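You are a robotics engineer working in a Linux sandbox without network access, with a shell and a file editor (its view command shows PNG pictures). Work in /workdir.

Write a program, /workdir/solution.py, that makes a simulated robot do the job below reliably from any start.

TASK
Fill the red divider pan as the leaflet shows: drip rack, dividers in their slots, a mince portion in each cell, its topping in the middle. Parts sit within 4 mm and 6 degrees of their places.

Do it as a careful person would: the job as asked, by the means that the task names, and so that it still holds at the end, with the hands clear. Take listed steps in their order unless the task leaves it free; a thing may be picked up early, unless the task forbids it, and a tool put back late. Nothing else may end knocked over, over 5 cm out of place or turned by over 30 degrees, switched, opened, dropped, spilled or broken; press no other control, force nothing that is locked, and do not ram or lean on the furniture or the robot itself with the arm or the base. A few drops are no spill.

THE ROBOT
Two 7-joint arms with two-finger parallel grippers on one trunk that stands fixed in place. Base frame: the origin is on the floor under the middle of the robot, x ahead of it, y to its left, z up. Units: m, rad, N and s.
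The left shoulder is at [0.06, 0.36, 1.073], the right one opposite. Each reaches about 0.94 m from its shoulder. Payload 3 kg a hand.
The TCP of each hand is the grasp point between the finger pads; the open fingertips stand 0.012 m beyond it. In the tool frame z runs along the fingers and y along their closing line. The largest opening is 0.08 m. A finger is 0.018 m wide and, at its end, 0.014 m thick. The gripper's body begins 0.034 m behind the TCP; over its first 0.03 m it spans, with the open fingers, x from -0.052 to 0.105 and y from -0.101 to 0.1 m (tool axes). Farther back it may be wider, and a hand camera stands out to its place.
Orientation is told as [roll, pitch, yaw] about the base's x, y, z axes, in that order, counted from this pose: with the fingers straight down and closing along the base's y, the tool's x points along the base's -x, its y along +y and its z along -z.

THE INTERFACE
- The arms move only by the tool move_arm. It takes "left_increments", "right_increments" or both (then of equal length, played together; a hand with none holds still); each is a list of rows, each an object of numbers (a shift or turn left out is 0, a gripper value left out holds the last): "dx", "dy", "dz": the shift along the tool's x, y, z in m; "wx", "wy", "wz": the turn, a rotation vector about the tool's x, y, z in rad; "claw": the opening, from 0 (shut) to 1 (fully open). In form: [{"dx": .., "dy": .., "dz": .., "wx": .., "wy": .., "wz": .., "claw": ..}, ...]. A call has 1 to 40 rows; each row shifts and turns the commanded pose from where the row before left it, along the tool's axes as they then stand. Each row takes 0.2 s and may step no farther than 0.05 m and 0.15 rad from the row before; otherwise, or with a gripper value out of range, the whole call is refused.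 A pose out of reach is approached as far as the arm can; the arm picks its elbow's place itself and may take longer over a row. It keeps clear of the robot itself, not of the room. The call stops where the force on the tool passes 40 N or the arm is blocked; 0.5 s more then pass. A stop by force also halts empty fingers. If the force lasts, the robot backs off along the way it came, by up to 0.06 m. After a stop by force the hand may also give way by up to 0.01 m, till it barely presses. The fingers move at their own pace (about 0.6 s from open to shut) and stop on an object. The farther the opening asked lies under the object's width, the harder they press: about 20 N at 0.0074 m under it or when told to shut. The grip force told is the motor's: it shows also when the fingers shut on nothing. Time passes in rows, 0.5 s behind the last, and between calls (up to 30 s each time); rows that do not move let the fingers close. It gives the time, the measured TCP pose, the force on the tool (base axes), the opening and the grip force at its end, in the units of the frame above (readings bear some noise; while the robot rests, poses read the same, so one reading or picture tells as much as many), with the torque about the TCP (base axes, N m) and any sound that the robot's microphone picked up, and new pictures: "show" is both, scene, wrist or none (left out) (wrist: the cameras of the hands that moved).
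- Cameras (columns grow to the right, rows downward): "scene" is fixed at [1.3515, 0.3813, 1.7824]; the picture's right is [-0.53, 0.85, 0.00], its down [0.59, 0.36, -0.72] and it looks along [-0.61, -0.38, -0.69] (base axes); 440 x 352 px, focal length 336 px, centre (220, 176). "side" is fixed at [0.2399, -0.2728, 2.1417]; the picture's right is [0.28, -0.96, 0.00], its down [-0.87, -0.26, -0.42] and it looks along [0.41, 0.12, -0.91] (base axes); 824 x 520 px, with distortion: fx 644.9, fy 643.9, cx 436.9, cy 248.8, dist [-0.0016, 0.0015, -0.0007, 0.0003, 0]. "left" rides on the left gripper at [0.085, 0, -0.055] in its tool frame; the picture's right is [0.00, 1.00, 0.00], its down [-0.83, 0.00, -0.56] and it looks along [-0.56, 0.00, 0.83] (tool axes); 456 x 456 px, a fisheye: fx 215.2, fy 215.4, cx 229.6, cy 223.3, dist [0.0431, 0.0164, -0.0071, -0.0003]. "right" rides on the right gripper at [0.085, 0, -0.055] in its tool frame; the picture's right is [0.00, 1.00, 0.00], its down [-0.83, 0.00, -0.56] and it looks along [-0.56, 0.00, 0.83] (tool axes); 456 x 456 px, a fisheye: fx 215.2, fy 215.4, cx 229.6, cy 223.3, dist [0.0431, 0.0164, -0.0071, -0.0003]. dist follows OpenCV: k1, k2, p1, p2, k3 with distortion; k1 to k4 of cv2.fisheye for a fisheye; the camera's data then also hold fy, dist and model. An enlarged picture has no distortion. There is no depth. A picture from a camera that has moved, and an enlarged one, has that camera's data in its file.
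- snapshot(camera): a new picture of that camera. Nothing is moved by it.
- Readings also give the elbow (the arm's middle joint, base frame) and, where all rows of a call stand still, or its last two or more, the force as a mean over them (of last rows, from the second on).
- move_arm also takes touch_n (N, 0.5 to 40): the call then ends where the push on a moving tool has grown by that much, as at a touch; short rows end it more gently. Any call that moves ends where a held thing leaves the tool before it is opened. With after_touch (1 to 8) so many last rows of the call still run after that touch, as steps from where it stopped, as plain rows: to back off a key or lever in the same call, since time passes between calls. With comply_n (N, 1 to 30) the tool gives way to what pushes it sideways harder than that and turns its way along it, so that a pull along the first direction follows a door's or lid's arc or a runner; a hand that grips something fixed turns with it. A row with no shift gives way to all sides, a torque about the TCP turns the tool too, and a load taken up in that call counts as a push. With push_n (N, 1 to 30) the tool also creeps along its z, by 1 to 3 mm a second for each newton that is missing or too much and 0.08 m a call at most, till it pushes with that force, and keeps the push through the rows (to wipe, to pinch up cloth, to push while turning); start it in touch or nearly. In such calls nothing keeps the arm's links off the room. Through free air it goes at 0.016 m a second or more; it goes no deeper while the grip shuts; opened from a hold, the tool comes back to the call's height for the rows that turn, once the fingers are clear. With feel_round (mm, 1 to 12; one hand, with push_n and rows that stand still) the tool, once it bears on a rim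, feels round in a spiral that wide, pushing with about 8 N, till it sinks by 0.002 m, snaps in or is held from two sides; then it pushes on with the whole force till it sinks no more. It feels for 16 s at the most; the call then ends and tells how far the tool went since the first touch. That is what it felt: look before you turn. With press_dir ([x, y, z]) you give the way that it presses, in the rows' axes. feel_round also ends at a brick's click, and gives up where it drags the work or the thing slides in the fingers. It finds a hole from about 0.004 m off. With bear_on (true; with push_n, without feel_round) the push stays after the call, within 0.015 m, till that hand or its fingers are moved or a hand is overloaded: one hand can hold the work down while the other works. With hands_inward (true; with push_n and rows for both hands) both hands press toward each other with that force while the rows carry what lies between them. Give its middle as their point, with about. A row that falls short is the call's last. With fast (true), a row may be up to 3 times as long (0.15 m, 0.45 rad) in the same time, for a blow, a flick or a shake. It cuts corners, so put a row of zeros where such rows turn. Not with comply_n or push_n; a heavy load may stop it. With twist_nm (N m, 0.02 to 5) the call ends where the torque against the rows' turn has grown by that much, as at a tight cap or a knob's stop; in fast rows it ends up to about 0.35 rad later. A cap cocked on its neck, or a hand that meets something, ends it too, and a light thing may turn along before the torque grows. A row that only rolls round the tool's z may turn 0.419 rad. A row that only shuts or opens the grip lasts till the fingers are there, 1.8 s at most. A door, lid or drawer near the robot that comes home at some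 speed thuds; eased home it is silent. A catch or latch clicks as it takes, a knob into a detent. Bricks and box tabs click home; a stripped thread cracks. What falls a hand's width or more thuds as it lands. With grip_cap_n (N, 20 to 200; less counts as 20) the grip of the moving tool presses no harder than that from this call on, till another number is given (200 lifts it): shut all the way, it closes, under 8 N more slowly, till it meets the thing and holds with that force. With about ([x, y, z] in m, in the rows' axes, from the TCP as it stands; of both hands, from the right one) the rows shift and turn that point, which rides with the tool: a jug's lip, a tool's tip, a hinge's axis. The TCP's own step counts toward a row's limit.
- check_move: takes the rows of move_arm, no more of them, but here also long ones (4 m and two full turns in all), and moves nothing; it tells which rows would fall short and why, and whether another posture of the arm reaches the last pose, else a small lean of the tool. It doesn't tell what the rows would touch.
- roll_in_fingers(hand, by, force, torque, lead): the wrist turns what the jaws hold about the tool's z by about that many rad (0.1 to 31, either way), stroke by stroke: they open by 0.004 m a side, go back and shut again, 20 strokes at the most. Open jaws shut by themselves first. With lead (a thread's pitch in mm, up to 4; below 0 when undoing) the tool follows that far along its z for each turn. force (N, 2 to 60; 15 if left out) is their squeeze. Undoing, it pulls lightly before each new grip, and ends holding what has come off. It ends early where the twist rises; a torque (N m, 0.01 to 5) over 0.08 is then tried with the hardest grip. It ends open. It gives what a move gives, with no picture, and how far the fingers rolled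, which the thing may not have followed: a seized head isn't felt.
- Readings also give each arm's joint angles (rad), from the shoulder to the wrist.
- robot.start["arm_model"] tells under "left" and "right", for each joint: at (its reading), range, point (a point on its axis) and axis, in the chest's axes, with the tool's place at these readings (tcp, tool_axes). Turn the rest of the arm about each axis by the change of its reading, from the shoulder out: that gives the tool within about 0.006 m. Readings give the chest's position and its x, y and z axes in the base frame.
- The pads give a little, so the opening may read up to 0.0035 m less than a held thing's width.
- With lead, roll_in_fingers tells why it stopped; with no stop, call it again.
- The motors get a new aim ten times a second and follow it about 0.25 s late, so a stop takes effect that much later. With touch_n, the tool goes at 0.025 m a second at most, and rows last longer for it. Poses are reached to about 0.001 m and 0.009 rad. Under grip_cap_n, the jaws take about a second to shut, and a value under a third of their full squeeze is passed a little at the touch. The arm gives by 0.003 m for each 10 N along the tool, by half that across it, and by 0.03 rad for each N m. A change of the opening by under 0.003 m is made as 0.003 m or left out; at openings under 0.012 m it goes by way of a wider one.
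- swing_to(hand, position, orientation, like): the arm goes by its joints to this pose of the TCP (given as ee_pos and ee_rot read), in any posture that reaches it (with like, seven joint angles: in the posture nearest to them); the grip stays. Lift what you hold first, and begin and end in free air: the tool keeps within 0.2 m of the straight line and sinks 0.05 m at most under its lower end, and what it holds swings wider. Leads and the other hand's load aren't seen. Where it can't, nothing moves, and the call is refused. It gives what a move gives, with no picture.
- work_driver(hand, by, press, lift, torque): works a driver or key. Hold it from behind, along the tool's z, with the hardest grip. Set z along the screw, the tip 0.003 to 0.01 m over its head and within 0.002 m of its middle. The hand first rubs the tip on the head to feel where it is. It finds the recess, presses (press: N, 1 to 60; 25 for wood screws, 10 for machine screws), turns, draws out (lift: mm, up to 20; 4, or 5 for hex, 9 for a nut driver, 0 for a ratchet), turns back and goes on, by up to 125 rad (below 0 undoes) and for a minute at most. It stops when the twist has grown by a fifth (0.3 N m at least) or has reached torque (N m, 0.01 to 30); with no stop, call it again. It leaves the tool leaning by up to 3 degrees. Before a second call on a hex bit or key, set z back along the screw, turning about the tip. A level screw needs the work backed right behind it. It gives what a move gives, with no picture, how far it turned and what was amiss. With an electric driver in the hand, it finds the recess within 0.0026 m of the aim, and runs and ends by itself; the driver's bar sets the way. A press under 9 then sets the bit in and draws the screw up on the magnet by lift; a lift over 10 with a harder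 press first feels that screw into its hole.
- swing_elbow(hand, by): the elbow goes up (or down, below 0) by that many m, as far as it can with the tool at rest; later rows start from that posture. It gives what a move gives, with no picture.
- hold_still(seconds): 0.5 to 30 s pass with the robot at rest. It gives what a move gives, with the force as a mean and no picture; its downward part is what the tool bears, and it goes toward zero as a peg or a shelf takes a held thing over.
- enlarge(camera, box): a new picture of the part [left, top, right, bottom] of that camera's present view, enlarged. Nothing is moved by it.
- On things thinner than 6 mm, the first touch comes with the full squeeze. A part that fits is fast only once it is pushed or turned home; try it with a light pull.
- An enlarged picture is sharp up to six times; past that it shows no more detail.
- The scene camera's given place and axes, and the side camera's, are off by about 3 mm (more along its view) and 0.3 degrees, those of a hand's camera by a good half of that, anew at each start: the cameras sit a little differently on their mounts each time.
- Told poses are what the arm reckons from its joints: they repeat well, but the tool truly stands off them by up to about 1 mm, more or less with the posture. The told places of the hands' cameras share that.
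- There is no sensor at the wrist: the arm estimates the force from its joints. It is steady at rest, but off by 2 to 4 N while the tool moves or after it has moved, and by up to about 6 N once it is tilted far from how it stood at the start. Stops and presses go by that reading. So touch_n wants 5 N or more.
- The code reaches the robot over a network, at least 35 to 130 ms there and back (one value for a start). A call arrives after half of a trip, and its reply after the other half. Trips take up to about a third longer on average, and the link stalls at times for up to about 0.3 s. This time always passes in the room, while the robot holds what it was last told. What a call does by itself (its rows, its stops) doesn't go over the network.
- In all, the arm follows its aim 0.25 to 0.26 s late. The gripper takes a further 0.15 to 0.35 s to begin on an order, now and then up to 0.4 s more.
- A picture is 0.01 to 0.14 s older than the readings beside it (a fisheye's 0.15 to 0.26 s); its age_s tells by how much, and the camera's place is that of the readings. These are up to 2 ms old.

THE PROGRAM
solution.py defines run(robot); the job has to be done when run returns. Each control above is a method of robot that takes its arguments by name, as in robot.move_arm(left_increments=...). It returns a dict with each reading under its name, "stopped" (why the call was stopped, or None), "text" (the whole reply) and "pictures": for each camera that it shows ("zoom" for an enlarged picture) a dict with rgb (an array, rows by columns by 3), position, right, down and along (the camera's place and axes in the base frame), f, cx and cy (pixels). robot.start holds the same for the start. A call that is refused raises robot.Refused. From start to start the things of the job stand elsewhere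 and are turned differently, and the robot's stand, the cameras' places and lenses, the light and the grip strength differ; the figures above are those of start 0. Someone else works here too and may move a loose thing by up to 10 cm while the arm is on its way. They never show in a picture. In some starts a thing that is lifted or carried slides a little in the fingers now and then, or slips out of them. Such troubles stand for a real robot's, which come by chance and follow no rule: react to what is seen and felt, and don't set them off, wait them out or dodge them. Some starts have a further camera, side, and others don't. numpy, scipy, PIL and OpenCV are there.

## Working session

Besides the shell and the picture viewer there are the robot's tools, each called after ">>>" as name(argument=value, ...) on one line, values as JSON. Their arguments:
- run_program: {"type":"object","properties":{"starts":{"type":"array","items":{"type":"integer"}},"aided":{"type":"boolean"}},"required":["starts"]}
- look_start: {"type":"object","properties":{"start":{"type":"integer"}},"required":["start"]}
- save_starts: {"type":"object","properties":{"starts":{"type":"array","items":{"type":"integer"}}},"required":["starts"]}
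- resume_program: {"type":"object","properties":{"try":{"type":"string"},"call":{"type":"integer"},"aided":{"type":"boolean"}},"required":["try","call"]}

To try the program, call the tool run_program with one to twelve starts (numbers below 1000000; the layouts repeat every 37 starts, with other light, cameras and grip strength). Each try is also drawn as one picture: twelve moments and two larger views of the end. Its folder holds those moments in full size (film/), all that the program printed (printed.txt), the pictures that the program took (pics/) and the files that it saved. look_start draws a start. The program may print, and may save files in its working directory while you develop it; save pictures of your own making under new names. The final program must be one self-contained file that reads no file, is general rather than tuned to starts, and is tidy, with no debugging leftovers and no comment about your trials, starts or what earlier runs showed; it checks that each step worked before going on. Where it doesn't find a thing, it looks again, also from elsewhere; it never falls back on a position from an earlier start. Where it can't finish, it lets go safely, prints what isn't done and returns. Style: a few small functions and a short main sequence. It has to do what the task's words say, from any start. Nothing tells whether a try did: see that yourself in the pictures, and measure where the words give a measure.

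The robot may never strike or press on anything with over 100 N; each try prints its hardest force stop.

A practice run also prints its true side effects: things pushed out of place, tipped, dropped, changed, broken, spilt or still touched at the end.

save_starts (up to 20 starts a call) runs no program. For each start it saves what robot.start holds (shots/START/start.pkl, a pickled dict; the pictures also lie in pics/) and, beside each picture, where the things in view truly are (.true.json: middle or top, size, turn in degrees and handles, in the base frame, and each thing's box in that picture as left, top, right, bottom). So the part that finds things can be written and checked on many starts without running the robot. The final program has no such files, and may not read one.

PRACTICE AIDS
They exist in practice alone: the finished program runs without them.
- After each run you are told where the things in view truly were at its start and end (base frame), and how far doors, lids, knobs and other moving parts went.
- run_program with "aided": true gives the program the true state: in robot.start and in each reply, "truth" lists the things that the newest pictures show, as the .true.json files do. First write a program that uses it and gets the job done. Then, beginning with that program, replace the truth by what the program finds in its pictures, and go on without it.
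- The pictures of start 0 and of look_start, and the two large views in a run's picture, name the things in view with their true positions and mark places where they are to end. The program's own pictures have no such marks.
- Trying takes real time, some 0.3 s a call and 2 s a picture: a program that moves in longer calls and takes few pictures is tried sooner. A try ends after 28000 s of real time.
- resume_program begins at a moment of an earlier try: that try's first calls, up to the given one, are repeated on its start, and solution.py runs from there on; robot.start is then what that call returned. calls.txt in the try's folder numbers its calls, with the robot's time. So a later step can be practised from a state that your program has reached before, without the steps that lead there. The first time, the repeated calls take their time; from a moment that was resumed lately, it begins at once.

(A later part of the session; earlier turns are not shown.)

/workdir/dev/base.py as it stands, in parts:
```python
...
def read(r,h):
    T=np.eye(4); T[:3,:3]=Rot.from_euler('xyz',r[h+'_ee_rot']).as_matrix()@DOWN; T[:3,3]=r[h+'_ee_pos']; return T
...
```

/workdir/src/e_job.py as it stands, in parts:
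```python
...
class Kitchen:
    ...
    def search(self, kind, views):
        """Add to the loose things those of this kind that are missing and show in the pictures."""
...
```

>>> run_program(starts=[83,84,85,86,87,88,89,90,91,92,93,94], aided=true)

```text
start 83: the program ran to its end; ended at 909 s after 368 calls; force stops 0; side effects: none; picture: runs/041_start83/film.png
truly, at the start (base frame, m): red divider pan middle [0.72, 0.202, 0.953], turned 2.0 degrees; drip rack middle [0.765, 0.46, 0.964], turned -90.0 degrees; pan divider middle [0.673, 0.515, 0.946], turned -90.0 degrees; pan divider middle [0.673, 0.38, 0.946], turned -90.0 degrees; pan divider middle [0.63, 0.45, 0.946], turned -90.0 degrees; mince portion middle [0.82, 0.036, 0.943], turned -11.0 degrees; onion slice middle [0.606, -0.127, 0.927], turned 134.0 degrees; mince portion middle [0.765, -0.078, 0.943], turned -93.0 degrees; green pepper ring middle [0.625, 0.042, 0.927], turned -72.0 degrees; mince portion middle [0.745, -0.158, 0.943], turned -95.0 degrees; boiled egg slice middle [0.673, -0.272, 0.923], turned -43.0 degrees; mince portion middle [0.765, -0.23, 0.943], turned -91.0 degrees; orange pepper ring middle [0.595, -0.044, 0.923], turned -90.0 degrees; long yellow board middle [0.715, 0.16, 0.922], turned -90.0 degrees; bamboo lid middle [0.968, 0.502, 1.014], turned -85.0 degrees
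truly, at the end (base frame, m): red divider pan middle [0.724, 0.197, 0.953], turned 2.0 degrees; drip rack middle [0.724, 0.196, 0.968], turned -178.0 degrees; pan divider middle [0.669, 0.196, 0.959], turned -88.0 degrees; pan divider middle [0.778, 0.199, 0.959], turned -88.0 degrees; pan divider middle [0.723, 0.198, 0.959], turned -88.0 degrees; mince portion middle [0.75, 0.198, 0.956], turned 2.0 degrees; onion slice middle [0.805, 0.2, 0.982], turned -133.0 degrees; mince portion middle [0.805, 0.2, 0.956], turned -179.0 degrees; green pepper ring middle [0.749, 0.199, 0.982], turned -10.0 degrees; mince portion middle [0.697, 0.197, 0.956], turned 2.0 degrees; boiled egg slice middle [0.696, 0.196, 0.982], turned 58.0 degrees; mince portion middle [0.641, 0.196, 0.956], turned 1.0 degrees; orange pepper ring middle [0.64, 0.196, 0.982], turned -74.0 degrees; trivet middle [0.675, -0.43, 0.919], turned -85.0 degrees
truly, parts that move: oven door turns from 0 (shut) to 88 (open) degrees: 0 at the start, 0 to 0 on the way, 0 at the end; top drawer slides from 0 (shut) to 475 (open) mm: 0 at the start, 0 to 0 on the way, 0 at the end

start 84: the program ran to its end; ended at 661 s after 277 calls; force stops 0; side effects: none; picture: runs/041_start84/film.png
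truly, at the start (base frame, m): red divider pan middle [0.74, 0.035, 0.953], turned -90.0 degrees; drip rack middle [0.765, 0.31, 0.964], turned -90.0 degrees; pan divider middle [0.673, 0.365, 0.946], turned -90.0 degrees; pan divider middle [0.673, 0.23, 0.946], turned -90.0 degrees; pan divider middle [0.63, 0.3, 0.946], turned -90.0 degrees; mince portion middle [0.765, -0.152, 0.943], turned -88.0 degrees; onion slice middle [0.636, -0.07, 0.927], turned -51.0 degrees; mince portion middle [0.765, -0.228, 0.943], turned -93.0 degrees; green pepper ring middle [0.668, -0.153, 0.927], turned -168.0 degrees; mince portion middle [0.777, -0.315, 0.943], turned -94.0 degrees; boiled egg slice middle [0.59, -0.323, 0.922], turned -96.0 degrees; mince portion middle [0.765, -0.38, 0.943], turned -91.0 degrees; orange pepper ring middle [0.619, -0.4, 0.927], turned 67.0 degrees; long yellow board middle [0.715, 0.01, 0.922], turned -90.0 degrees; trivet middle [0.675, -0.58, 0.919], turned -85.0 degrees
truly, at the end (base frame, m): red divider pan middle [0.736, 0.032, 0.953], turned -90.0 degrees; drip rack middle [0.736, 0.032, 0.968], turned 90.0 degrees; pan divider middle [0.737, -0.023, 0.959], turned 0.0 degrees; pan divider middle [0.737, 0.086, 0.959], turned 0.0 degrees; pan divider middle [0.737, 0.031, 0.959], turned 0.0 degrees; mince portion middle [0.737, 0.059, 0.956], turned -89.0 degrees; onion slice middle [0.735, 0.113, 0.982], turned -6.0 degrees; mince portion middle [0.734, 0.112, 0.956], turned -89.0 degrees; green pepper ring middle [0.735, 0.059, 0.982], turned -108.0 degrees; mince portion middle [0.735, 0.005, 0.956], turned -89.0 degrees; boiled egg slice middle [0.737, 0.004, 0.982], turned -157.0 degrees; mince portion middle [0.737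, -0.05, 0.956], turned -90.0 degrees; orange pepper ring middle [0.738, -0.051, 0.982], turned -142.0 degrees; trivet middle [0.675, -0.58, 0.919], turned -85.0 degrees
truly, parts that move: top drawer slides from 0 (shut) to 475 (open) mm: 0 at the start, 0 to 0 on the way, 0 at the end

start 85: the program ran to its end; ended at 1120 s after 440 calls; force stops 0; side effects: none; picture: runs/041_start85/film.png
truly, at the start (base frame, m): red divider pan middle [0.74, 0.035, 0.953], turned -90.0 degrees; drip rack middle [0.765, 0.31, 0.964], turned -90.0 degrees; pan divider middle [0.673, 0.365, 0.946], turned -90.0 degrees; pan divider middle [0.673, 0.23, 0.946], turned -90.0 degrees; pan divider middle [0.63, 0.3, 0.946], turned -90.0 degrees; mince portion middle [0.62, -0.13, 0.943], turned 45.0 degrees; onion slice middle [0.606, -0.302, 0.927], turned 84.0 degrees; mince portion middle [0.765, -0.228, 0.943], turned -93.0 degrees; green pepper ring middle [0.596, -0.038, 0.924], turned 135.0 degrees; mince portion middle [0.765, -0.304, 0.943], turned -89.0 degrees; boiled egg slice middle [0.616, -0.387, 0.927], turned 38.0 degrees; mince portion middle [0.765, -0.38, 0.943], turned -91.0 degrees; orange pepper ring middle [0.59, -0.222, 0.922], turned -132.0 degrees; long yellow board middle [0.715, 0.01, 0.922], turned -90.0 degrees; trivet middle [0.675, -0.58, 0.919], turned -85.0 degrees
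truly, at the end (base frame, m): red divider pan middle [0.74, 0.036, 0.953], turned -91.0 degrees; drip rack middle [0.739, 0.035, 0.968], turned 89.0 degrees; pan divider middle [0.74, -0.019, 0.959], turned 179.0 degrees; pan divider middle [0.742, 0.089, 0.959], turned -1.0 degrees; pan divider middle [0.741, 0.035, 0.959], turned -1.0 degrees; mince portion middle [0.742, 0.116, 0.956], turned 89.0 degrees; onion slice middle [0.744, 0.118, 0.982], turned -142.0 degrees; mince portion middle [0.739, 0.063, 0.956], turned -91.0 degrees; green pepper ring middle [0.741, 0.065, 0.982], turned -147.0 degrees; mince portion middle [0.739, 0.006, 0.956], turned -92.0 degrees; boiled egg slice middle [0.74, 0.007, 0.982], turned 171.0 degrees; mince portion middle [0.738, -0.046, 0.956], turned -91.0 degrees; orange pepper ring middle [0.739, -0.047, 0.982], turned -47.0 degrees; trivet middle [0.675, -0.58, 0.919], turned -85.0 degrees
truly, parts that move: right base cupboard door turns from 0 (shut) to 108 (open) degrees: 0 at the start, 0 to 0 on the way, 0 at the end; top drawer slides from 0 (shut) to 475 (open) mm: 0 at the start, 0 to 0 on the way, 0 at the end

start 86: the program ran to its end; ended at 664 s after 300 calls; force stops 0; side effects: none; picture: runs/041_start86/film.png
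truly, at the start (base frame, m): red divider pan middle [0.64, 0.085, 0.953], turned -90.0 degrees; drip rack middle [0.693, 0.412, 0.961], turned 72.0 degrees; pan divider middle [0.573, 0.415, 0.946], turned -90.0 degrees; pan divider middle [0.573, 0.28, 0.946], turned -90.0 degrees; pan divider middle [0.53, 0.35, 0.946], turned -90.0 degrees; mince portion middle [0.665, -0.102, 0.943], turned -88.0 degrees; onion slice middle [0.507, 0.046, 0.927], turned 42.0 degrees; mince portion middle [0.665, -0.178, 0.943], turned -93.0 degrees; green pepper ring middle [0.567, -0.128, 0.927], turned -156.0 degrees; mince portion middle [0.717, -0.267, 0.943], turned 148.0 degrees; boiled egg slice middle [0.5, -0.324, 0.925], turned 36.0 degrees; mince portion middle [0.611, -0.326, 0.943], turned -94.0 degrees; orange pepper ring middle [0.542, -0.199, 0.927], turned 168.0 degrees; long yellow board middle [0.615, 0.06, 0.922], turned -90.0 degrees; bamboo lid middle [0.868, 0.402, 1.014], turned -85.0 degrees
truly, at the end (base frame, m): red divider pan middle [0.647, 0.085, 0.953], turned -90.0 degrees; drip rack middle [0.646, 0.086, 0.968], turned 91.0 degrees; pan divider middle [0.646, 0.031, 0.959], turned 0.0 degrees; pan divider middle [0.645, 0.139, 0.959], turned 1.0 degrees; pan divider middle [0.646, 0.085, 0.959], turned 0.0 degrees; mince portion middle [0.646, 0.004, 0.956], turned -90.0 degrees; onion slice middle [0.647, 0.168, 0.982], turned -18.0 degrees; mince portion middle [0.645, 0.166, 0.956], turned 90.0 degrees; green pepper ring middle [0.647, 0.114, 0.982], turned -157.0 degrees; mince portion middle [0.646, 0.112, 0.956], turned 90.0 degrees; boiled egg slice middle [0.646, 0.058, 0.982], turned 93.0 degrees; mince portion middle [0.647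, 0.057, 0.956], turned -90.0 degrees; orange pepper ring middle [0.646, 0.003, 0.982], turned -162.0 degrees; trivet middle [0.575, -0.53, 0.919], turned -85.0 degrees
truly, parts that move: oven door turns from 0 (shut) to 88 (open) degrees: 0 at the start, 0 to 0 on the way, 0 at the end; top drawer slides from 0 (shut) to 475 (open) mm: 0 at the start, 0 to 0 on the way, 0 at the end

start 87: the program ran to its end; ended at 744 s after 322 calls; force stops 0; side effects: none; picture: runs/041_start87/film.png
truly, at the start (base frame, m): red divider pan middle [0.779, 0.246, 0.953], turned -90.0 degrees; drip rack middle [0.806, 0.521, 0.964], turned -90.0 degrees; pan divider middle [0.714, 0.577, 0.946], turned -90.0 degrees; pan divider middle [0.713, 0.442, 0.946], turned -90.0 degrees; pan divider middle [0.671, 0.512, 0.946], turned -90.0 degrees; mince portion middle [0.804, 0.059, 0.943], turned -88.0 degrees; onion slice middle [0.693, -0.007, 0.927], turned 166.0 degrees; mince portion middle [0.803, -0.017, 0.943], turned -93.0 degrees; green pepper ring middle [0.66, 0.176, 0.927], turned 24.0 degrees; mince portion middle [0.803, -0.093, 0.943], turned -89.0 degrees; boiled egg slice middle [0.694, -0.15, 0.927], turned -180.0 degrees; mince portion middle [0.803, -0.169, 0.943], turned -91.0 degrees; orange pepper ring middle [0.691, 0.287, 0.927], turned -179.0 degrees; trivet middle [0.725, -0.38, 0.919], turned -85.0 degrees
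truly, at the end (base frame, m): red divider pan middle [0.782, 0.243, 0.953], turned -90.0 degrees; drip rack middle [0.782, 0.243, 0.968], turned -89.0 degrees; pan divider middle [0.783, 0.188, 0.959], turned 0.0 degrees; pan divider middle [0.782, 0.297, 0.959], turned 0.0 degrees; pan divider middle [0.783, 0.243, 0.959], turned 0.0 degrees; mince portion middle [0.782, 0.162, 0.956], turned -89.0 degrees; onion slice middle [0.782, 0.325, 0.982], turned 152.0 degrees; mince portion middle [0.781, 0.323, 0.956], turned -89.0 degrees; green pepper ring middle [0.782, 0.271, 0.982], turned -50.0 degrees; mince portion middle [0.781, 0.27, 0.956], turned -90.0 degrees; boiled egg slice middle [0.782, 0.216, 0.982], turned 134.0 degrees; mince portion middle [0.782, 0.216, 0.956], turned -90.0 degrees; orange pepper ring middle [0.782, 0.16, 0.982], turned 91.0 degrees

start 88: the program ran to its end; ended at 805 s after 319 calls; force stops 0; side effects: none; picture: runs/041_start88/film.png
truly, at the start (base frame, m): red divider pan middle [0.815, 0.11, 0.953], turned -91.0 degrees; drip rack middle [0.836, 0.42, 0.961], turned -85.0 degrees; pan divider middle [0.723, 0.415, 0.946], turned -90.0 degrees; pan divider middle [0.723, 0.28, 0.946], turned -90.0 degrees; pan divider middle [0.68, 0.35, 0.946], turned -90.0 degrees; mince portion middle [0.661, 0.064, 0.943], turned -161.0 degrees; onion slice middle [0.668, -0.243, 0.927], turned 86.0 degrees; mince portion middle [0.838, -0.097, 0.943], turned 82.0 degrees; green pepper ring middle [0.747, -0.102, 0.927], turned 111.0 degrees; mince portion middle [0.815, -0.254, 0.943], turned -89.0 degrees; boiled egg slice middle [0.725, -0.251, 0.927], turned 177.0 degrees; mince portion middle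 [0.815, -0.33, 0.943], turned -91.0 degrees; orange pepper ring middle [0.672, -0.028, 0.927], turned -107.0 degrees; trivet middle [0.725, -0.53, 0.919], turned -85.0 degrees; long yellow board middle [0.765, 0.06, 0.922], turned -90.0 degrees
truly, at the end (base frame, m): red divider pan middle [0.812, 0.11, 0.953], turned -91.0 degrees; drip rack middle [0.812, 0.111, 0.968], turned -92.0 degrees; pan divider middle [0.812, 0.055, 0.959], turned -1.0 degrees; pan divider middle [0.815, 0.165, 0.959], turned -2.0 degrees; pan divider middle [0.813, 0.11, 0.959], turned -1.0 degrees; mince portion middle [0.813, 0.192, 0.956], turned -92.0 degrees; onion slice middle [0.814, 0.191, 0.982], turned 40.0 degrees; mince portion middle [0.81, 0.029, 0.956], turned 89.0 degrees; green pepper ring middle [0.813, 0.138, 0.982], turned 3.0 degrees; mince portion middle [0.812, 0.138, 0.956], turned 89.0 degrees; boiled egg slice middle [0.812, 0.082, 0.982], turned 131.0 degrees; mince portion middle [0.811, 0.083, 0.956], turned -92.0 degrees; orange pepper ring middle [0.811, 0.028, 0.982], turned 100.0 degrees

start 89: the program ran to its end; ended at 627 s after 276 calls; force stops 0; side effects: none; picture: runs/041_start89/film.png
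truly, at the start (base frame, m): red divider pan middle [0.773, 0.186, 0.953], turned 5.0 degrees; drip rack middle [0.815, 0.51, 0.964], turned -90.0 degrees; pan divider middle [0.723, 0.565, 0.946], turned -90.0 degrees; pan divider middle [0.723, 0.43, 0.946], turned -90.0 degrees; pan divider middle [0.68, 0.5, 0.946], turned -90.0 degrees; mince portion middle [0.815, 0.048, 0.943], turned -88.0 degrees; onion slice middle [0.705, -0.104, 0.927], turned -90.0 degrees; mince portion middle [0.815, -0.028, 0.943], turned -93.0 degrees; green pepper ring middle [0.705, 0.048, 0.927], turned -90.0 degrees; mince portion middle [0.815, -0.104, 0.943], turned -89.0 degrees; boiled egg slice middle [0.68, -0.214, 0.926], turned 81.0 degrees; mince portion middle [0.815, -0.18, 0.943], turned -91.0 degrees; orange pepper ring middle [0.641, -0.1, 0.922], turned -56.0 degrees; long yellow board middle [0.765, 0.21, 0.922], turned -90.0 degrees
truly, at the end (base frame, m): red divider pan middle [0.773, 0.187, 0.953], turned 6.0 degrees; drip rack middle [0.774, 0.186, 0.968], turned -175.0 degrees; pan divider middle [0.719, 0.183, 0.959], turned -84.0 degrees; pan divider middle [0.827, 0.192, 0.959], turned -84.0 degrees; pan divider middle [0.773, 0.186, 0.959], turned -84.0 degrees; mince portion middle [0.8, 0.189, 0.956], turned -175.0 degrees; onion slice middle [0.854, 0.194, 0.982], turned -99.0 degrees; mince portion middle [0.853, 0.195, 0.956], turned -175.0 degrees; green pepper ring middle [0.801, 0.188, 0.982], turned -173.0 degrees; mince portion middle [0.747, 0.183, 0.956], turned -174.0 degrees; boiled egg slice middle [0.747, 0.186, 0.982], turned -137.0 degrees; mince portion middle [0.69, 0.178, 0.956], turned 5.0 degrees; orange pepper ring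 middle [0.689, 0.178, 0.982], turned 117.0 degrees
truly, parts that move: top drawer slides from 0 (shut) to 475 (open) mm: 0 at the start, 0 to 0 on the way, 0 at the end

start 90: the program ran to its end; ended at 741 s after 364 calls; force stops 0; side effects: none; picture: runs/041_start90/film.png
truly, at the start (base frame, m): red divider pan middle [0.586, 0.023, 0.953], turned 9.0 degrees; drip rack middle [0.615, 0.36, 0.964], turned -90.0 degrees; pan divider middle [0.523, 0.415, 0.946], turned -90.0 degrees; pan divider middle [0.523, 0.28, 0.946], turned -90.0 degrees; pan divider middle [0.48, 0.35, 0.946], turned -90.0 degrees; mince portion middle [0.519, -0.105, 0.943], turned -75.0 degrees; onion slice middle [0.441, -0.251, 0.922], turned 67.0 degrees; mince portion middle [0.615, -0.178, 0.943], turned -93.0 degrees; green pepper ring middle [0.49, 0.14, 0.927], turned 179.0 degrees; mince portion middle [0.615, -0.254, 0.943], turned -89.0 degrees; boiled egg slice middle [0.479, -0.349, 0.927], turned -96.0 degrees; mince portion middle [0.615, -0.33, 0.943], turned -91.0 degrees; orange pepper ring middle [0.505, -0.178, 0.927], turned -90.0 degrees; long yellow board middle [0.565, 0.06, 0.922], turned -90.0 degrees; bamboo lid middle [0.818, 0.403, 1.014], turned -85.0 degrees; oven door middle [0.909, -0.522, 1.099], turned to 0.0 degrees (shut 0.0, open 88.0)
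truly, at the end (base frame, m): red divider pan middle [0.586, 0.014, 0.953], turned 9.0 degrees; drip rack middle [0.587, 0.013, 0.968], turned -171.0 degrees; pan divider middle [0.532, 0.006, 0.959], turned -81.0 degrees; pan divider middle [0.64, 0.023, 0.959], turned -81.0 degrees; pan divider middle [0.585, 0.015, 0.959], turned -81.0 degrees; mince portion middle [0.503, 0.001, 0.956], turned 10.0 degrees; onion slice middle [0.667, 0.028, 0.982], turned -108.0 degrees; mince portion middle [0.666, 0.026, 0.956], turned 8.0 degrees; green pepper ring middle [0.612, 0.018, 0.982], turned -99.0 degrees; mince portion middle [0.612, 0.017, 0.956], turned 8.0 degrees; boiled egg slice middle [0.558, 0.012, 0.982], turned -22.0 degrees; mince portion middle [0.558, 0.009, 0.956], turned 9.0 degrees; orange pepper ring middle [0.502, 0.004, 0.982], turned -171.0 degrees; trivet middle [0.525, -0.53, 0.919], turned -85.0 degrees
truly, parts that move: oven door turns from 0 (shut) to 88 (open) degrees: 0 at the start, 0 to 0 on the way, 0 at the end; top drawer slides from 0 (shut) to 475 (open) mm: 0 at the start, 0 to 0 on the way, 0 at the end

start 91: the program ran to its end; ended at 766 s after 301 calls; force stops 0; side effects: none; picture: runs/041_start91/film.png
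truly, at the start (base frame, m): red divider pan middle [0.79, 0.135, 0.953], turned -90.0 degrees; drip rack middle [0.815, 0.41, 0.964], turned -90.0 degrees; pan divider middle [0.723, 0.465, 0.946], turned -90.0 degrees; pan divider middle [0.723, 0.33, 0.946], turned -90.0 degrees; pan divider middle [0.68, 0.4, 0.946], turned -90.0 degrees; mince portion middle [0.668, 0.117, 0.943], turned 106.0 degrees; onion slice middle [0.735, -0.195, 0.927], turned 58.0 degrees; mince portion middle [0.841, -0.068, 0.943], turned 14.0 degrees; green pepper ring middle [0.651, 0.24, 0.926], turned 145.0 degrees; mince portion middle [0.886, -0.195, 0.942], turned 3.0 degrees; boiled egg slice middle [0.69, -0.263, 0.927], turned -87.0 degrees; mince portion middle [0.815, -0.28, 0.943], turned -91.0 degrees; orange pepper ring middle [0.682, -0.127, 0.927], turned -157.0 degrees; trivet middle [0.725, -0.48, 0.919], turned -85.0 degrees; long yellow board middle [0.765, 0.11, 0.922], turned -90.0 degrees
truly, at the end (base frame, m): red divider pan middle [0.787, 0.134, 0.953], turned -91.0 degrees; drip rack middle [0.788, 0.134, 0.968], turned -91.0 degrees; pan divider middle [0.788, 0.08, 0.959], turned 0.0 degrees; pan divider middle [0.789, 0.189, 0.959], turned 0.0 degrees; pan divider middle [0.788, 0.134, 0.959], turned 0.0 degrees; mince portion middle [0.787, 0.215, 0.956], turned 90.0 degrees; onion slice middle [0.787, 0.217, 0.982], turned 179.0 degrees; mince portion middle [0.785, 0.107, 0.956], turned -91.0 degrees; green pepper ring middle [0.789, 0.162, 0.982], turned -135.0 degrees; mince portion middle [0.785, 0.053, 0.956], turned -91.0 degrees; boiled egg slice middle [0.787, 0.107, 0.982], turned -134.0 degrees; mince portion middle [0.787, 0.162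, 0.956], turned -91.0 degrees; orange pepper ring middle [0.786, 0.05, 0.982], turned 159.0 degrees
truly, parts that move: top drawer slides from 0 (shut) to 475 (open) mm: 0 at the start, 0 to 0 on the way, 0 at the end

start 92: the program ran to its end; ended at 630 s after 282 calls; force stops 0; side effects: none; picture: runs/041_start92/film.png
truly, at the start (base frame, m): red divider pan middle [0.74, 0.235, 0.953], turned -90.0 degrees; drip rack middle [0.751, 0.514, 0.964], turned -92.0 degrees; pan divider middle [0.673, 0.565, 0.946], turned -90.0 degrees; pan divider middle [0.673, 0.43, 0.946], turned -90.0 degrees; pan divider middle [0.63, 0.5, 0.946], turned -90.0 degrees; mince portion middle [0.765, 0.048, 0.943], turned -88.0 degrees; onion slice middle [0.655, -0.073, 0.927], turned -21.0 degrees; mince portion middle [0.765, -0.028, 0.943], turned -93.0 degrees; green pepper ring middle [0.663, -0.008, 0.927], turned -168.0 degrees; mince portion middle [0.765, -0.104, 0.943], turned -89.0 degrees; boiled egg slice middle [0.679, -0.225, 0.922], turned -42.0 degrees; mince portion middle [0.765, -0.18, 0.943], turned -91.0 degrees; orange pepper ring middle [0.599, 0.286, 0.925], turned -92.0 degrees; trivet middle [0.675, -0.38, 0.919], turned -85.0 degrees; long yellow board middle [0.715, 0.21, 0.922], turned -90.0 degrees
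truly, at the end (base frame, m): red divider pan middle [0.737, 0.235, 0.953], turned -90.0 degrees; drip rack middle [0.737, 0.236, 0.968], turned -90.0 degrees; pan divider middle [0.738, 0.181, 0.959], turned 0.0 degrees; pan divider middle [0.738, 0.29, 0.959], turned 0.0 degrees; pan divider middle [0.738, 0.235, 0.959], turned 0.0 degrees; mince portion middle [0.736, 0.155, 0.956], turned -90.0 degrees; onion slice middle [0.738, 0.318, 0.982], turned -36.0 degrees; mince portion middle [0.737, 0.318, 0.956], turned -91.0 degrees; green pepper ring middle [0.737, 0.263, 0.982], turned 177.0 degrees; mince portion middle [0.736, 0.262, 0.956], turned -90.0 degrees; boiled egg slice middle [0.736, 0.206, 0.982], turned 75.0 degrees; mince portion middle [0.735, 0.207, 0.956], turned -91.0 degrees; orange pepper ring middle [0.736, 0.156, 0.982], turned 15.0 degrees; trivet middle [0.675, -0.38, 0.919], turned -85.0 degrees; dial middle [0.64, -0.73, 0.958], turned to 0.0 degrees (shut 0.0, open 355.0)
truly, parts that move: dial turns from 0 (shut) to 355 (open) degrees: 0 at the start, 0 to 0 on the way, 0 at the end; top drawer slides from 0 (shut) to 475 (open) mm: 0 at the start, 0 to 0 on the way, 0 at the end

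start 93: the program ran to its end; ended at 549 s after 251 calls; force stops 0; side effects: none; picture: runs/041_start93/film.png
truly, at the start (base frame, m): red divider pan middle [0.735, 0.226, 0.953], turned -89.0 degrees; drip rack middle [0.756, 0.501, 0.964], turned -89.0 degrees; pan divider middle [0.664, 0.555, 0.946], turned -89.0 degrees; pan divider middle [0.665, 0.42, 0.946], turned -89.0 degrees; pan divider middle [0.622, 0.489, 0.946], turned -89.0 degrees; mince portion middle [0.762, 0.039, 0.943], turned -87.0 degrees; onion slice middle [0.637, -0.149, 0.927], turned 150.0 degrees; mince portion middle [0.763, -0.037, 0.943], turned -92.0 degrees; green pepper ring middle [0.62, 0.027, 0.927], turned -14.0 degrees; mince portion middle [0.763, -0.113, 0.943], turned -88.0 degrees; boiled egg slice middle [0.594, -0.224, 0.923], turned -43.0 degrees; mince portion middle [0.764, -0.189, 0.943], turned -90.0 degrees; orange pepper ring middle [0.628, 0.192, 0.927], turned 55.0 degrees; long yellow board middle [0.71, 0.2, 0.922], turned -89.0 degrees
truly, at the end (base frame, m): red divider pan middle [0.737, 0.231, 0.953], turned -89.0 degrees; drip rack middle [0.738, 0.233, 0.968], turned -89.0 degrees; pan divider middle [0.739, 0.177, 0.959], turned 1.0 degrees; pan divider middle [0.736, 0.286, 0.959], turned 1.0 degrees; pan divider middle [0.738, 0.231, 0.959], turned 1.0 degrees; mince portion middle [0.738, 0.148, 0.956], turned -90.0 degrees; onion slice middle [0.737, 0.313, 0.982], turned 150.0 degrees; mince portion middle [0.736, 0.313, 0.956], turned -89.0 degrees; green pepper ring middle [0.738, 0.26, 0.982], turned -29.0 degrees; mince portion middle [0.735, 0.259, 0.956], turned -89.0 degrees; boiled egg slice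 middle [0.737, 0.205, 0.982], turned 17.0 degrees; mince portion middle [0.737, 0.203, 0.956], turned -89.0 degrees; orange pepper ring middle [0.738, 0.147, 0.982], turned -18.0 degrees; trivet middle [0.675, -0.43, 0.919], turned -85.0 degrees
truly, parts that move: top drawer slides from 0 (shut) to 475 (open) mm: 0 at the start, 0 to 0 on the way, 0 at the end

start 94: the program ran to its end; ended at 930 s after 441 calls; force stops 0; side effects: none; picture: runs/041_start94/film.png
truly, at the start (base frame, m): red divider pan middle [0.74, 0.085, 0.953], turned -90.0 degrees; drip rack middle [0.765, 0.36, 0.964], turned -90.0 degrees; pan divider middle [0.673, 0.415, 0.946], turned -90.0 degrees; pan divider middle [0.673, 0.28, 0.946], turned -90.0 degrees; pan divider middle [0.63, 0.35, 0.946], turned -90.0 degrees; mince portion middle [0.672, -0.113, 0.943], turned 170.0 degrees; onion slice middle [0.626, 0.041, 0.927], turned 29.0 degrees; mince portion middle [0.668, -0.294, 0.943], turned 6.0 degrees; green pepper ring middle [0.594, 0.163, 0.923], turned -164.0 degrees; mince portion middle [0.765, -0.254, 0.943], turned -89.0 degrees; boiled egg slice middle [0.597, -0.208, 0.924], turned 177.0 degrees; mince portion middle [0.781, -0.146, 0.943], turned 93.0 degrees; orange pepper ring middle [0.592, -0.317, 0.923], turned -115.0 degrees; trivet middle [0.675, -0.53, 0.919], turned -85.0 degrees; long yellow board middle [0.715, 0.06, 0.922], turned -90.0 degrees; bamboo lid middle [0.968, 0.402, 1.014], turned -85.0 degrees
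truly, at the end (base frame, m): red divider pan middle [0.719, 0.088, 0.953], turned -84.0 degrees; drip rack middle [0.719, 0.087, 0.968], turned 96.0 degrees; pan divider middle [0.726, 0.033, 0.959], turned 6.0 degrees; pan divider middle [0.714, 0.141, 0.959], turned 6.0 degrees; pan divider middle [0.72, 0.087, 0.959], turned 6.0 degrees; mince portion middle [0.71, 0.168, 0.956], turned -84.0 degrees; onion slice middle [0.709, 0.168, 0.982], turned -55.0 degrees; mince portion middle [0.728, 0.007, 0.956], turned -84.0 degrees; green pepper ring middle [0.715, 0.114, 0.982], turned 127.0 degrees; mince portion middle [0.722, 0.06, 0.956], turned -84.0 degrees; boiled egg slice middle [0.721, 0.061, 0.982], turned -115.0 degrees; mince portion middle [0.715, 0.115, 0.956], turned 96.0 degrees; orange pepper ring middle [0.73, 0.007, 0.982], turned 140.0 degrees; trivet middle [0.675, -0.53, 0.919], turned -85.0 degrees
truly, parts that move: top drawer slides from 0 (shut) to 475 (open) mm: 0 at the start, 0 to 0 on the way, 0 at the end
```

```bash
cd /workdir; ls runs/041_start83 runs/041_start83/film | head -30; cat > dev/summ.py <<'E'
import glob,re,sys,numpy as np
for f in sorted(glob.glob(f'runs/{sys.argv[1]}_*/notes.txt'),key=lambda f:int(f.split('start')[1].split('/')[0])):
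    last={}; ev={}
    for l in open(f):
        w=l.split()
        if w[1] in('PUT','BAD') and 'true' in l:
            m=re.search(r'true (\[.*?\]) (\S+) (\S+)',l); k=re.search(r'(?:PUT|BAD) \d+ (\D+ -?\d+)',l).group(1)
            last[k]=(np.hypot(*eval(m.group(1))[:2]),abs(eval(m.group(1))[2]),float(m.group(2)),abs(float(m.group(3))))
        if w[1] in('LOST','BLOCKED','SLIDE','RELAY','HUNT','DROPPING'): k=w[1][:4]+':'+(w[2][:3] if w[1]!='HUNT' else ''); ev[k]=ev.get(k,0)+1
        if w[1] in('SURVEY','PAN','HOP','SOUND'): ev[w[1]]=ev.get(w[1],0)+1
    a=np.array(list(last.values()) or [[0]*4]); worst=max(last,key=lambda k:last[k][0]) if last else ''
    print(f[9:-10],len(last),a.max(0).round(1),worst,' '.join(f'{k}={v}' for k,v in ev.items()),open(f[:-9]+'printed.txt').read()[:200].replace('\n','|'))
E
python dev/summ.py 041
```

```text
runs/041_start83:
calls.txt
film
film.png
log.pks
notes.txt
pics
printed.txt
solution.py
stops.txt

runs/041_start83/film:
00_0s.png
01_27s.png
02_78s.png
03_131s.png
04_174s.png
05_218s.png
06_289s.png
07_376s.png
08_467s.png
09_586s.png
10_770s.png
11_909s.png
start83 12 [2.6 0.3 0.  1. ] green pepper 28 HUNT:=3 SURVEY=9 SLID:min=2 RELA:min=1 HOP=1 PAN=1 
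start84 12 [3.2 0.3 0.  1. ] mince 82 SURVEY=1 SLID:min=4 PAN=1 
start85 12 [2.6 0.3 0.  1. ] onion 82 SURVEY=5 LOST:div=1 HUNT:=6 SLID:fal=4 HOP=1 LOST:min=1 PAN=2 SLID:min=2 
start86 12 [3.4 0.3 0.  1. ] mince 82 SURVEY=2 SLID:min=4 HOP=1 
start87 12 [2.5 0.3 0.  1. ] mince 82 SURVEY=5 HUNT:=2 LOST:div=1 SLID:min=1 
start88 12 [1.6 0.3 0.  1. ] mince -82 SURVEY=1 SLID:min=5 RELA:min=2 HOP=2 PAN=1 
start89 12 [2.3 0.3 0.  1. ] egg -28 SURVEY=1 SLID:min=4 PAN=1 
start90 12 [3.9 0.3 0.  1. ] orange pepper -82 SURVEY=2 PAN=8 SLID:min=5 HOP=1 
start91 12 [2.1 0.3 0.  1. ] mince 82 SURVEY=1 SLID:min=6 RELA:min=1 HOP=1 
start92 12 [3.6 0.3 0.  1. ] orange pepper -82 SURVEY=1 SLID:min=4 PAN=1 
start93 12 [2.1 0.3 0.  1. ] green pepper 28 SURVEY=1 HOP=1 SLID:min=2 
start94 12 [2.6 0.3 0.  0. ] orange pepper -82 SURVEY=2 BLOC:div=18 PAN=5 LOST:div=2 HUNT:=1 SLID:min=3 
```

```bash
cd /workdir; grep -h "PUT\|BAD" runs/041_start{90,92}/notes.txt | grep -v "rack\|divider" | cut -c1-130; echo; grep -h "PUT\|BAD" runs/041_start{84,86}/notes.txt | grep "mince 82" | cut -c1-130; echo; grep -v "^[0-9]* pan" runs/041_start83/notes.txt | cut -c1-130 | head -24
```

```text
210 BAD 20 mince 82 0.84 [2.0, -2.6, 0.1] [-0.0, 0.0, 0.0] true [2.5, -2.9, 0.0] 0 0
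226 PUT 21 mince 82 0.75 [0.9, -1.6, 0.1] [0.0, 0.0, -0.0] true [0.7, -1.6, 0.0] 0 0
257 BAD 24 mince 28 0.79 [2.1, -3.1, -0.0] [0.0, 0.0, 2.0] true [1.8, -3.5, 0.0] 0 0
273 PUT 25 mince 28 0.72 [1.1, -0.8, -0.0] [0.0, 0.0, 1.0] true [1.1, -1.4, 0.0] 0 -1
305 PUT 29 mince -28 0.74 [1.8, -1.3, -0.0] [0.0, 0.0, 2.0] true [1.4, -2.1, 0.0] 0 1
319 PUT 30 mince -28 0.77 [0.6, -1.2, -0.0] [0.0, 0.0, 2.0] true [0.6, -0.9, 0.0] 0 0
388 BAD 37 mince -82 0.86 [-1.3, 4.3, 0.3] [-0.0, 0.0, -1.0] true [-1.5, 2.8, 0.0] 0 1
411 PUT 38 mince -82 0.83 [-0.3, -0.4, 0.0] [0.0, -0.0, 2.0] true [-0.1, -1.5, 0.0] 0 1
457 BAD 43 onion 82 0.89 [4.8, -0.4, -0.1] [0.0, 0.0, 0.0] true [5.8, -1.4, -0.3] 0 -0
513 PUT 51 onion 82 0.89 [-2.3, 0.5, -0.1] [0.0, -0.0, 0.0] true [-1.2, -0.3, -0.3] 0 -0
566 PUT 54 green pepper 28 0.78 [0.3, -0.5, -0.1] [0.0, 0.0, 0.0] true [0.1, -1.2, -0.3] 0 -0
657 PUT 63 egg -28 0.92 [-2.0, -0.0, 0.2] [-0.0, 0.0, 0.0] true [-2.4, -0.5, -0.3] 0 -0
691 BAD 67 orange pepper -82 0.79 [-2.8, 1.0, -0.0] [-0.0, -0.0, 0.0] true [-3.0, -0.1, -0.3] 0 0
722 BAD 70 orange pepper -82 0.78 [-2.4, -0.7, -0.0] [0.0, -0.0, 0.0] true [-3.3, -2.0, -0.3] 0 0
728 BAD 71 onion 82 0.89 [-2.7, 0.7, -0.1] [0.0, 0.0, 0.0] true [-1.2, -0.3, -0.3] 0 -0
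732 PUT 72 green pepper 28 0.75 [-0.4, -0.6, -0.2] [0.0, 0.0, 0.0] true [0.1, -1.2, -0.3] 0 -0
736 PUT 73 egg -28 0.93 [-2.3, 0.1, 0.1] [-0.0, 0.0, 0.0] true [-2.4, -0.5, -0.3] 0 -0
238 PUT 20 mince 82 0.87 [1.4, 0.2, 0.1] [0.0, 0.0, -0.0] true [0.0, 0.5, 0.0] 0 -1
273 BAD 23 mince 28 0.77 [-3.5, 0.3, -0.0] [-0.0, -0.0, 1.0] true [-4.0, 0.5, 0.0] 0 1
289 PUT 24 mince 28 0.72 [-0.4, -0.6, 0.0] [-0.0, 0.0, 0.0] true [-1.0, -0.5, 0.0] 0 0
319 PUT 27 mince -28 0.66 [-1.0, -1.8, -0.0] [-0.0, 0.0, -1.0] true [-2.0, -0.5, 0.0] 0 -1
336 PUT 28 mince -28 0.68 [-1.0, -1.4, -0.0] [-0.0, 0.0, -1.0] true [-2.0, -0.5, 0.0] 0 -1
402 BAD 33 mince -82 0.74 [1.8, 2.2, 0.0] [-0.0, 0.0, 0.0] true [1.0, 3.5, 0.0] 0 0
415 PUT 34 mince -82 0.75 [-0.2, 0.8, -0.1] [-0.0, 0.0, 0.0] true [-1.0, 2.5, 0.0] 0 0
447 PUT 37 onion 82 0.89 [0.3, -0.1, 0.0] [0.0, -0.0, 0.0] true [1.0, 0.5, -0.3] 0 -0
476 PUT 40 green pepper 28 0.82 [-0.0, 0.1, -0.1] [0.0, -0.0, 0.0] true [0.0, -0.5, -0.3] 0 -0
530 BAD 45 egg -28 0.93 [1.2, -3.2, 0.1] [0.0, 0.0, 0.0] true [0.0, -3.5, -0.3] 0 -0
564 PUT 48 egg -28 0.93 [0.0, -1.7, 0.2] [-0.0, 0.0, 0.0] true [-1.0, -1.5, -0.3] 0 -0
612 PUT 51 orange pepper -82 0.72 [-0.5, 2.1, 0.0] [0.0, 0.0, 0.0] true [-1.0, 3.5, -0.3] 0 0
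617 PUT 52 onion 82 0.89 [0.5, 0.2, 0.0] [0.0, -0.0, 0.0] true [1.0, 0.5, -0.3] 0 -0
621 PUT 53 green pepper 28 0.82 [-0.1, -0.0, -0.1] [0.0, -0.0, 0.0] true [0.0, 0.5, -0.3] 0 -0
625 PUT 54 egg -28 0.93 [0.1, -1.7, 0.2] [-0.0, 0.0, 0.0] true [-1.0, -1.5, -0.3] 0 -0

257 PUT 20 mince 82 0.78 [-0.9, -1.2, 0.0] [-0.0, 0.0, 1.0] true [-2.0, -2.5, 0.0] 0 1
262 PUT 25 mince 82 0.9 [-1.6, -0.7, 0.1] [0.0, 0.0, 0.0] true [-3.0, -1.5, 0.0] 0 0
284 PUT 26 mince 82 0.8 [-0.2, -0.4, 0.0] [-0.0, 0.0, -0.0] true [-3.0, -1.5, 0.0] 0 0

59 HUNT 7 0.73 ('divider', 'err[2.2, -0.0, 0.2] tilt 4/0 yaw -0.7')
59 SURVEY 7 missing ['divider', 'divider', 'divider', 'mince', 'mince', 'mince', 'mince', 'onion', 'green pepper', 'egg', 'orange 
79 SURVEY 11 missing ['onion', 'green pepper', 'egg']
79    divider err[1.1, -3.3, 0.5] tilt 0/0 yaw -0.1
79    mince err[3.1, -3.9, 0.6] tilt 0/0 yaw -0.1
79    mince err[1.6, -5.4, 0.5] tilt 0/0 yaw -2.5
79    mince err[20.7, 10.5, -0.2] tilt 0/0 yaw -78.8
79    mince err[104.0, -55.4, 10.4] tilt 3/0 yaw -6.3
79    orange pepper err[129.8, -116.1, 4.5] tilt 0/26 yaw 0.0
137 HUNT 17 0.71 ('divider', 'err[2.0, -0.1, -0.1] tilt 4/0 yaw -0.7')
137 SURVEY 17 missing ['divider', 'divider', 'divider', 'mince', 'mince', 'mince', 'mince', 'onion', 'green pepper', 'egg', 'orang
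145 pre 18 rack 0.86 err[1.5, -0.1, 0.4] tilt 1/0 yaw 0.2
149 pinch left 8.0 23.7 lean [0.0, -10.0, 0.0]
156 held 19 0.87 [-2.9, 0.2, 0.9] [-0.0, 0.0, 0.0] err[-0.1, 0.1, 0.7] tilt 0/0 yaw -0.1
171 PUT 20 rack 0 0.88 [0.4, 0.3, -0.7] [0.0, -1.0, -0.0] true [1.1, 2.0, 0.0] 0 0
176 pre 21 divider 0.71 err[2.5, 0.1, -0.2] tilt 4/0 yaw 0.2
179 pinch left 1.9 24.5 lean [-10.0, -4.0, -90.0]
185 held 22 None [0.0, -0.0, 0.0] [0.0, -0.0, 0.0] err[0.5, 1.2, -0.7] tilt 0/0 yaw -0.2
199 PUT 23 divider 54 0.89 [-0.8, -0.4, -2.3] [0.0, 1.0, -0.0] true [-1.1, -0.5, 0.0] 0 1
219 SURVEY 27 missing ['mince', 'mince', 'mince', 'mince', 'onion', 'egg']
219    mince err[2.8, -4.2, 0.4] tilt 0/0 yaw 0.1
219    mince err[1.6, -5.6, 0.5] tilt 0/0 yaw -5.4
219    orange pepper err[164.1, -135.8, 4.5] tilt 0/26 yaw 0.0
231 pre 28 divider 0.58 err[1.0, -2.4, 0.6] tilt 0/0 yaw 0.1
```

```bash
cd /workdir; grep -v "^[0-9]* pan\|STOP" runs/041_start94/notes.txt | cut -c1-130 | head -64
```

```text
33 SURVEY 5 missing []
33    green pepper err[0.4, -0.8, -2.1] tilt 32/24 yaw 0.0
33    orange pepper err[1.0, -0.9, -3.7] tilt 32/22 yaw 0.0
66 pre 6 rack 0.91 err[-0.9, -0.5, 0.3] tilt 1/0 yaw -0.1
70 pinch left 7.8 36.3 lean [-0.0, 1.0, -0.0]
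81 held 7 0.82 [1.6, -0.3, -0.8] [-0.0, -0.0, 0.0] err[-1.1, 0.1, 0.0] tilt 0/1 yaw 0.7
96 PUT 8 rack 0 0.83 [-0.7, -0.3, -0.6] [0.0, -0.0, 0.0] true [-1.0, -1.0, 0.0] 0 0
103 pre 9 divider 0.7 err[-1.4, -2.0, 0.6] tilt 0/0 yaw 0.2
107 pinch left 1.7 36.3 lean [0.0, -0.0, -90.0]
115 held 10 None [-0.0, 0.0, 0.0] [0.0, 0.0, -0.0] err[1.8, -0.3, 0.8] tilt 0/0 yaw -0.1
123 BLOCKED divider [-4.79, -0.66, 42.8]
126 held 11 None [0.0, 0.0, 0.0] [0.0, 0.0, 0.0] err[0.3, -0.3, -0.1] tilt 1/7 yaw 0.1
134 PAN False None [-2.73, 1.86] err[-0.1, 0.3, 0.0] tilt 0/0 yaw 0.3
143 held 13 None [-0.0, 0.0, 0.0] [-0.0, -0.0, -0.0] err[0.2, 0.2, -0.4] tilt 0/7 yaw 0.1
151 BLOCKED divider [-1.9, -0.57, 22.6]
154 held 14 None [-0.0, 0.0, -0.0] [-0.0, 0.0, -0.0] err[0.1, 0.2, 0.2] tilt 0/5 yaw 0.3
160 BLOCKED divider [-5.13, -0.0, 42.2]
164 held 15 None [0.0, 0.0, -0.0] [0.0, -0.0, 0.0] err[-0.6, -0.1, 0.0] tilt 1/8 yaw 0.3
171 BLOCKED divider [-3.98, -0.18, 41.6]
174 held 16 None [-0.0, 0.0, 0.0] [0.0, -0.0, -0.0] err[-0.7, 0.2, -0.7] tilt 0/8 yaw 0.0
183 BLOCKED divider [-2.58, -1.13, 30.0]
186 held 17 None [-0.0, -0.0, -0.0] [-0.0, 0.0, 0.0] err[-4.5, 0.0, -2.0] tilt 0/23 yaw -0.5
194 BLOCKED divider [-1.56, -0.1, 28.5]
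197 held 18 None [-0.0, 0.0, 0.0] [-0.0, 0.0, 0.0] err[-6.1, -0.2, -2.0] tilt 0/26 yaw 0.1
197 PAN True 0.72 [-3.4, 1.95] err[-1.9, -0.0, 0.0] tilt 0/0 yaw 0.4
204 BLOCKED divider [-1.61, 0.1, 28.6]
211 held 19 None [0.0, 0.0, 0.0] [-0.0, 0.0, -0.0] err[0.1, 5.7, -2.4] tilt 0/27 yaw -0.7
218 BLOCKED divider [0.29, -2.32, 28.66]
222 held 20 None [-0.0, 0.0, 0.0] [-0.0, 0.0, -0.0] err[-0.3, 5.9, -2.9] tilt 0/26 yaw -0.0
229 BLOCKED divider [-0.22, -2.71, 28.46]
232 held 21 None [-0.0, 0.0, -0.0] [-0.0, 0.0, -0.0] err[-0.4, 6.4, -1.9] tilt 0/26 yaw -0.7
239 BLOCKED divider [0.11, -1.92, 28.36]
242 held 22 None [-0.0, -0.0, -0.0] [-0.0, 0.0, -0.0] err[0.0, 6.2, -2.2] tilt 0/25 yaw 0.1
250 BLOCKED divider [0.1, -1.33, 15.76]
253 held 23 None [-0.0, -0.0, 0.0] [-0.0, 0.0, 0.0] err[0.1, 5.7, -2.2] tilt 0/25 yaw 0.2
261 BLOCKED divider [-0.21, -2.6, 27.16]
264 held 24 None [-0.0, -0.0, 0.0] [-0.0, 0.0, -0.0] err[-0.0, 5.4, -2.1] tilt 0/24 yaw -0.1
271 BLOCKED divider [0.47, -2.81, 27.06]
274 held 25 None [-0.0, 0.0, -0.0] [-0.0, 0.0, 0.0] err[-0.0, 5.2, -2.0] tilt 0/24 yaw 0.3
282 BLOCKED divider [0.22, -2.32, 26.36]
285 held 26 None [-0.0, 0.0, 0.0] [0.0, -0.0, 0.0] err[-0.2, 5.5, -2.3] tilt 0/23 yaw 0.2
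293 BLOCKED divider [-0.31, -2.82, 26.26]
296 LOST divider
296 LOST divider
302 BAD 27 divider 54 0.23 unseen true [-41.6, 124.8, -1.0] 6 -4
364 HUNT 33 0.65 ('divider', 'err[0.1, -0.7, 1.4] tilt 5/6 yaw -0.7')
364 SURVEY 33 missing []
364    green pepper err[0.5, -0.1, -3.7] tilt 34/24 yaw 0.0
364    orange pepper err[1.4, 0.2, -2.4] tilt 32/22 yaw 0.0
370 pre 34 divider 0.78 err[-1.7, -0.6, 1.6] tilt 5/6 yaw -0.2
374 pinch left 1.7 35.6 lean [1.0, 5.0, -90.0]
382 held 35 None [0.0, 0.0, 0.0] [0.0, -0.0, 0.0] err[0.2, -0.1, 0.6] tilt 0/1 yaw 0.3
391 BLOCKED divider [-4.91, -0.95, 41.5]
394 held 36 None [0.0, -0.0, 0.0] [-0.0, -0.0, -0.0] err[-1.4, -0.6, -0.1] tilt 1/7 yaw 0.4
394 PAN True 0.74 [-3.51, 0.65] err[-2.0, -0.6, 0.0] tilt 0/0 yaw -0.3
402 BLOCKED divider [-2.12, 0.11, 23.7]
405 held 37 None [-0.0, -0.0, 0.0] [-0.0, 0.0, -0.0] err[-1.3, -0.7, 0.4] tilt 0/6 yaw -0.2
414 BLOCKED divider [-0.98, -0.23, 22.1]
417 held 38 None [-0.0, -0.0, 0.0] [0.0, 0.0, -0.0] err[-0.9, 0.4, -0.4] tilt 0/5 yaw 0.3
437 PUT 39 divider 54 0.93 [0.7, -0.1, -1.3] [0.0, -0.0, -0.0] true [0.5, -1.2, 0.0] 0 0
443 pre 40 divider 0.73 err[-1.1, 0.7, 0.6] tilt 0/0 yaw 0.1
447 pinch left 1.7 35.6 lean [0.0, -0.0, -90.0]
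455 held 41 None [-0.0, -0.0, 0.0] [-0.0, -0.0, -0.0] err[-1.5, -0.5, -0.7] tilt 0/0 yaw -0.0
475 PUT 42 divider 0 0.93 [1.3, 0.1, -0.7] [0.0, -1.0, -0.0] true [0.9, -1.1, 0.0] 0 0
```

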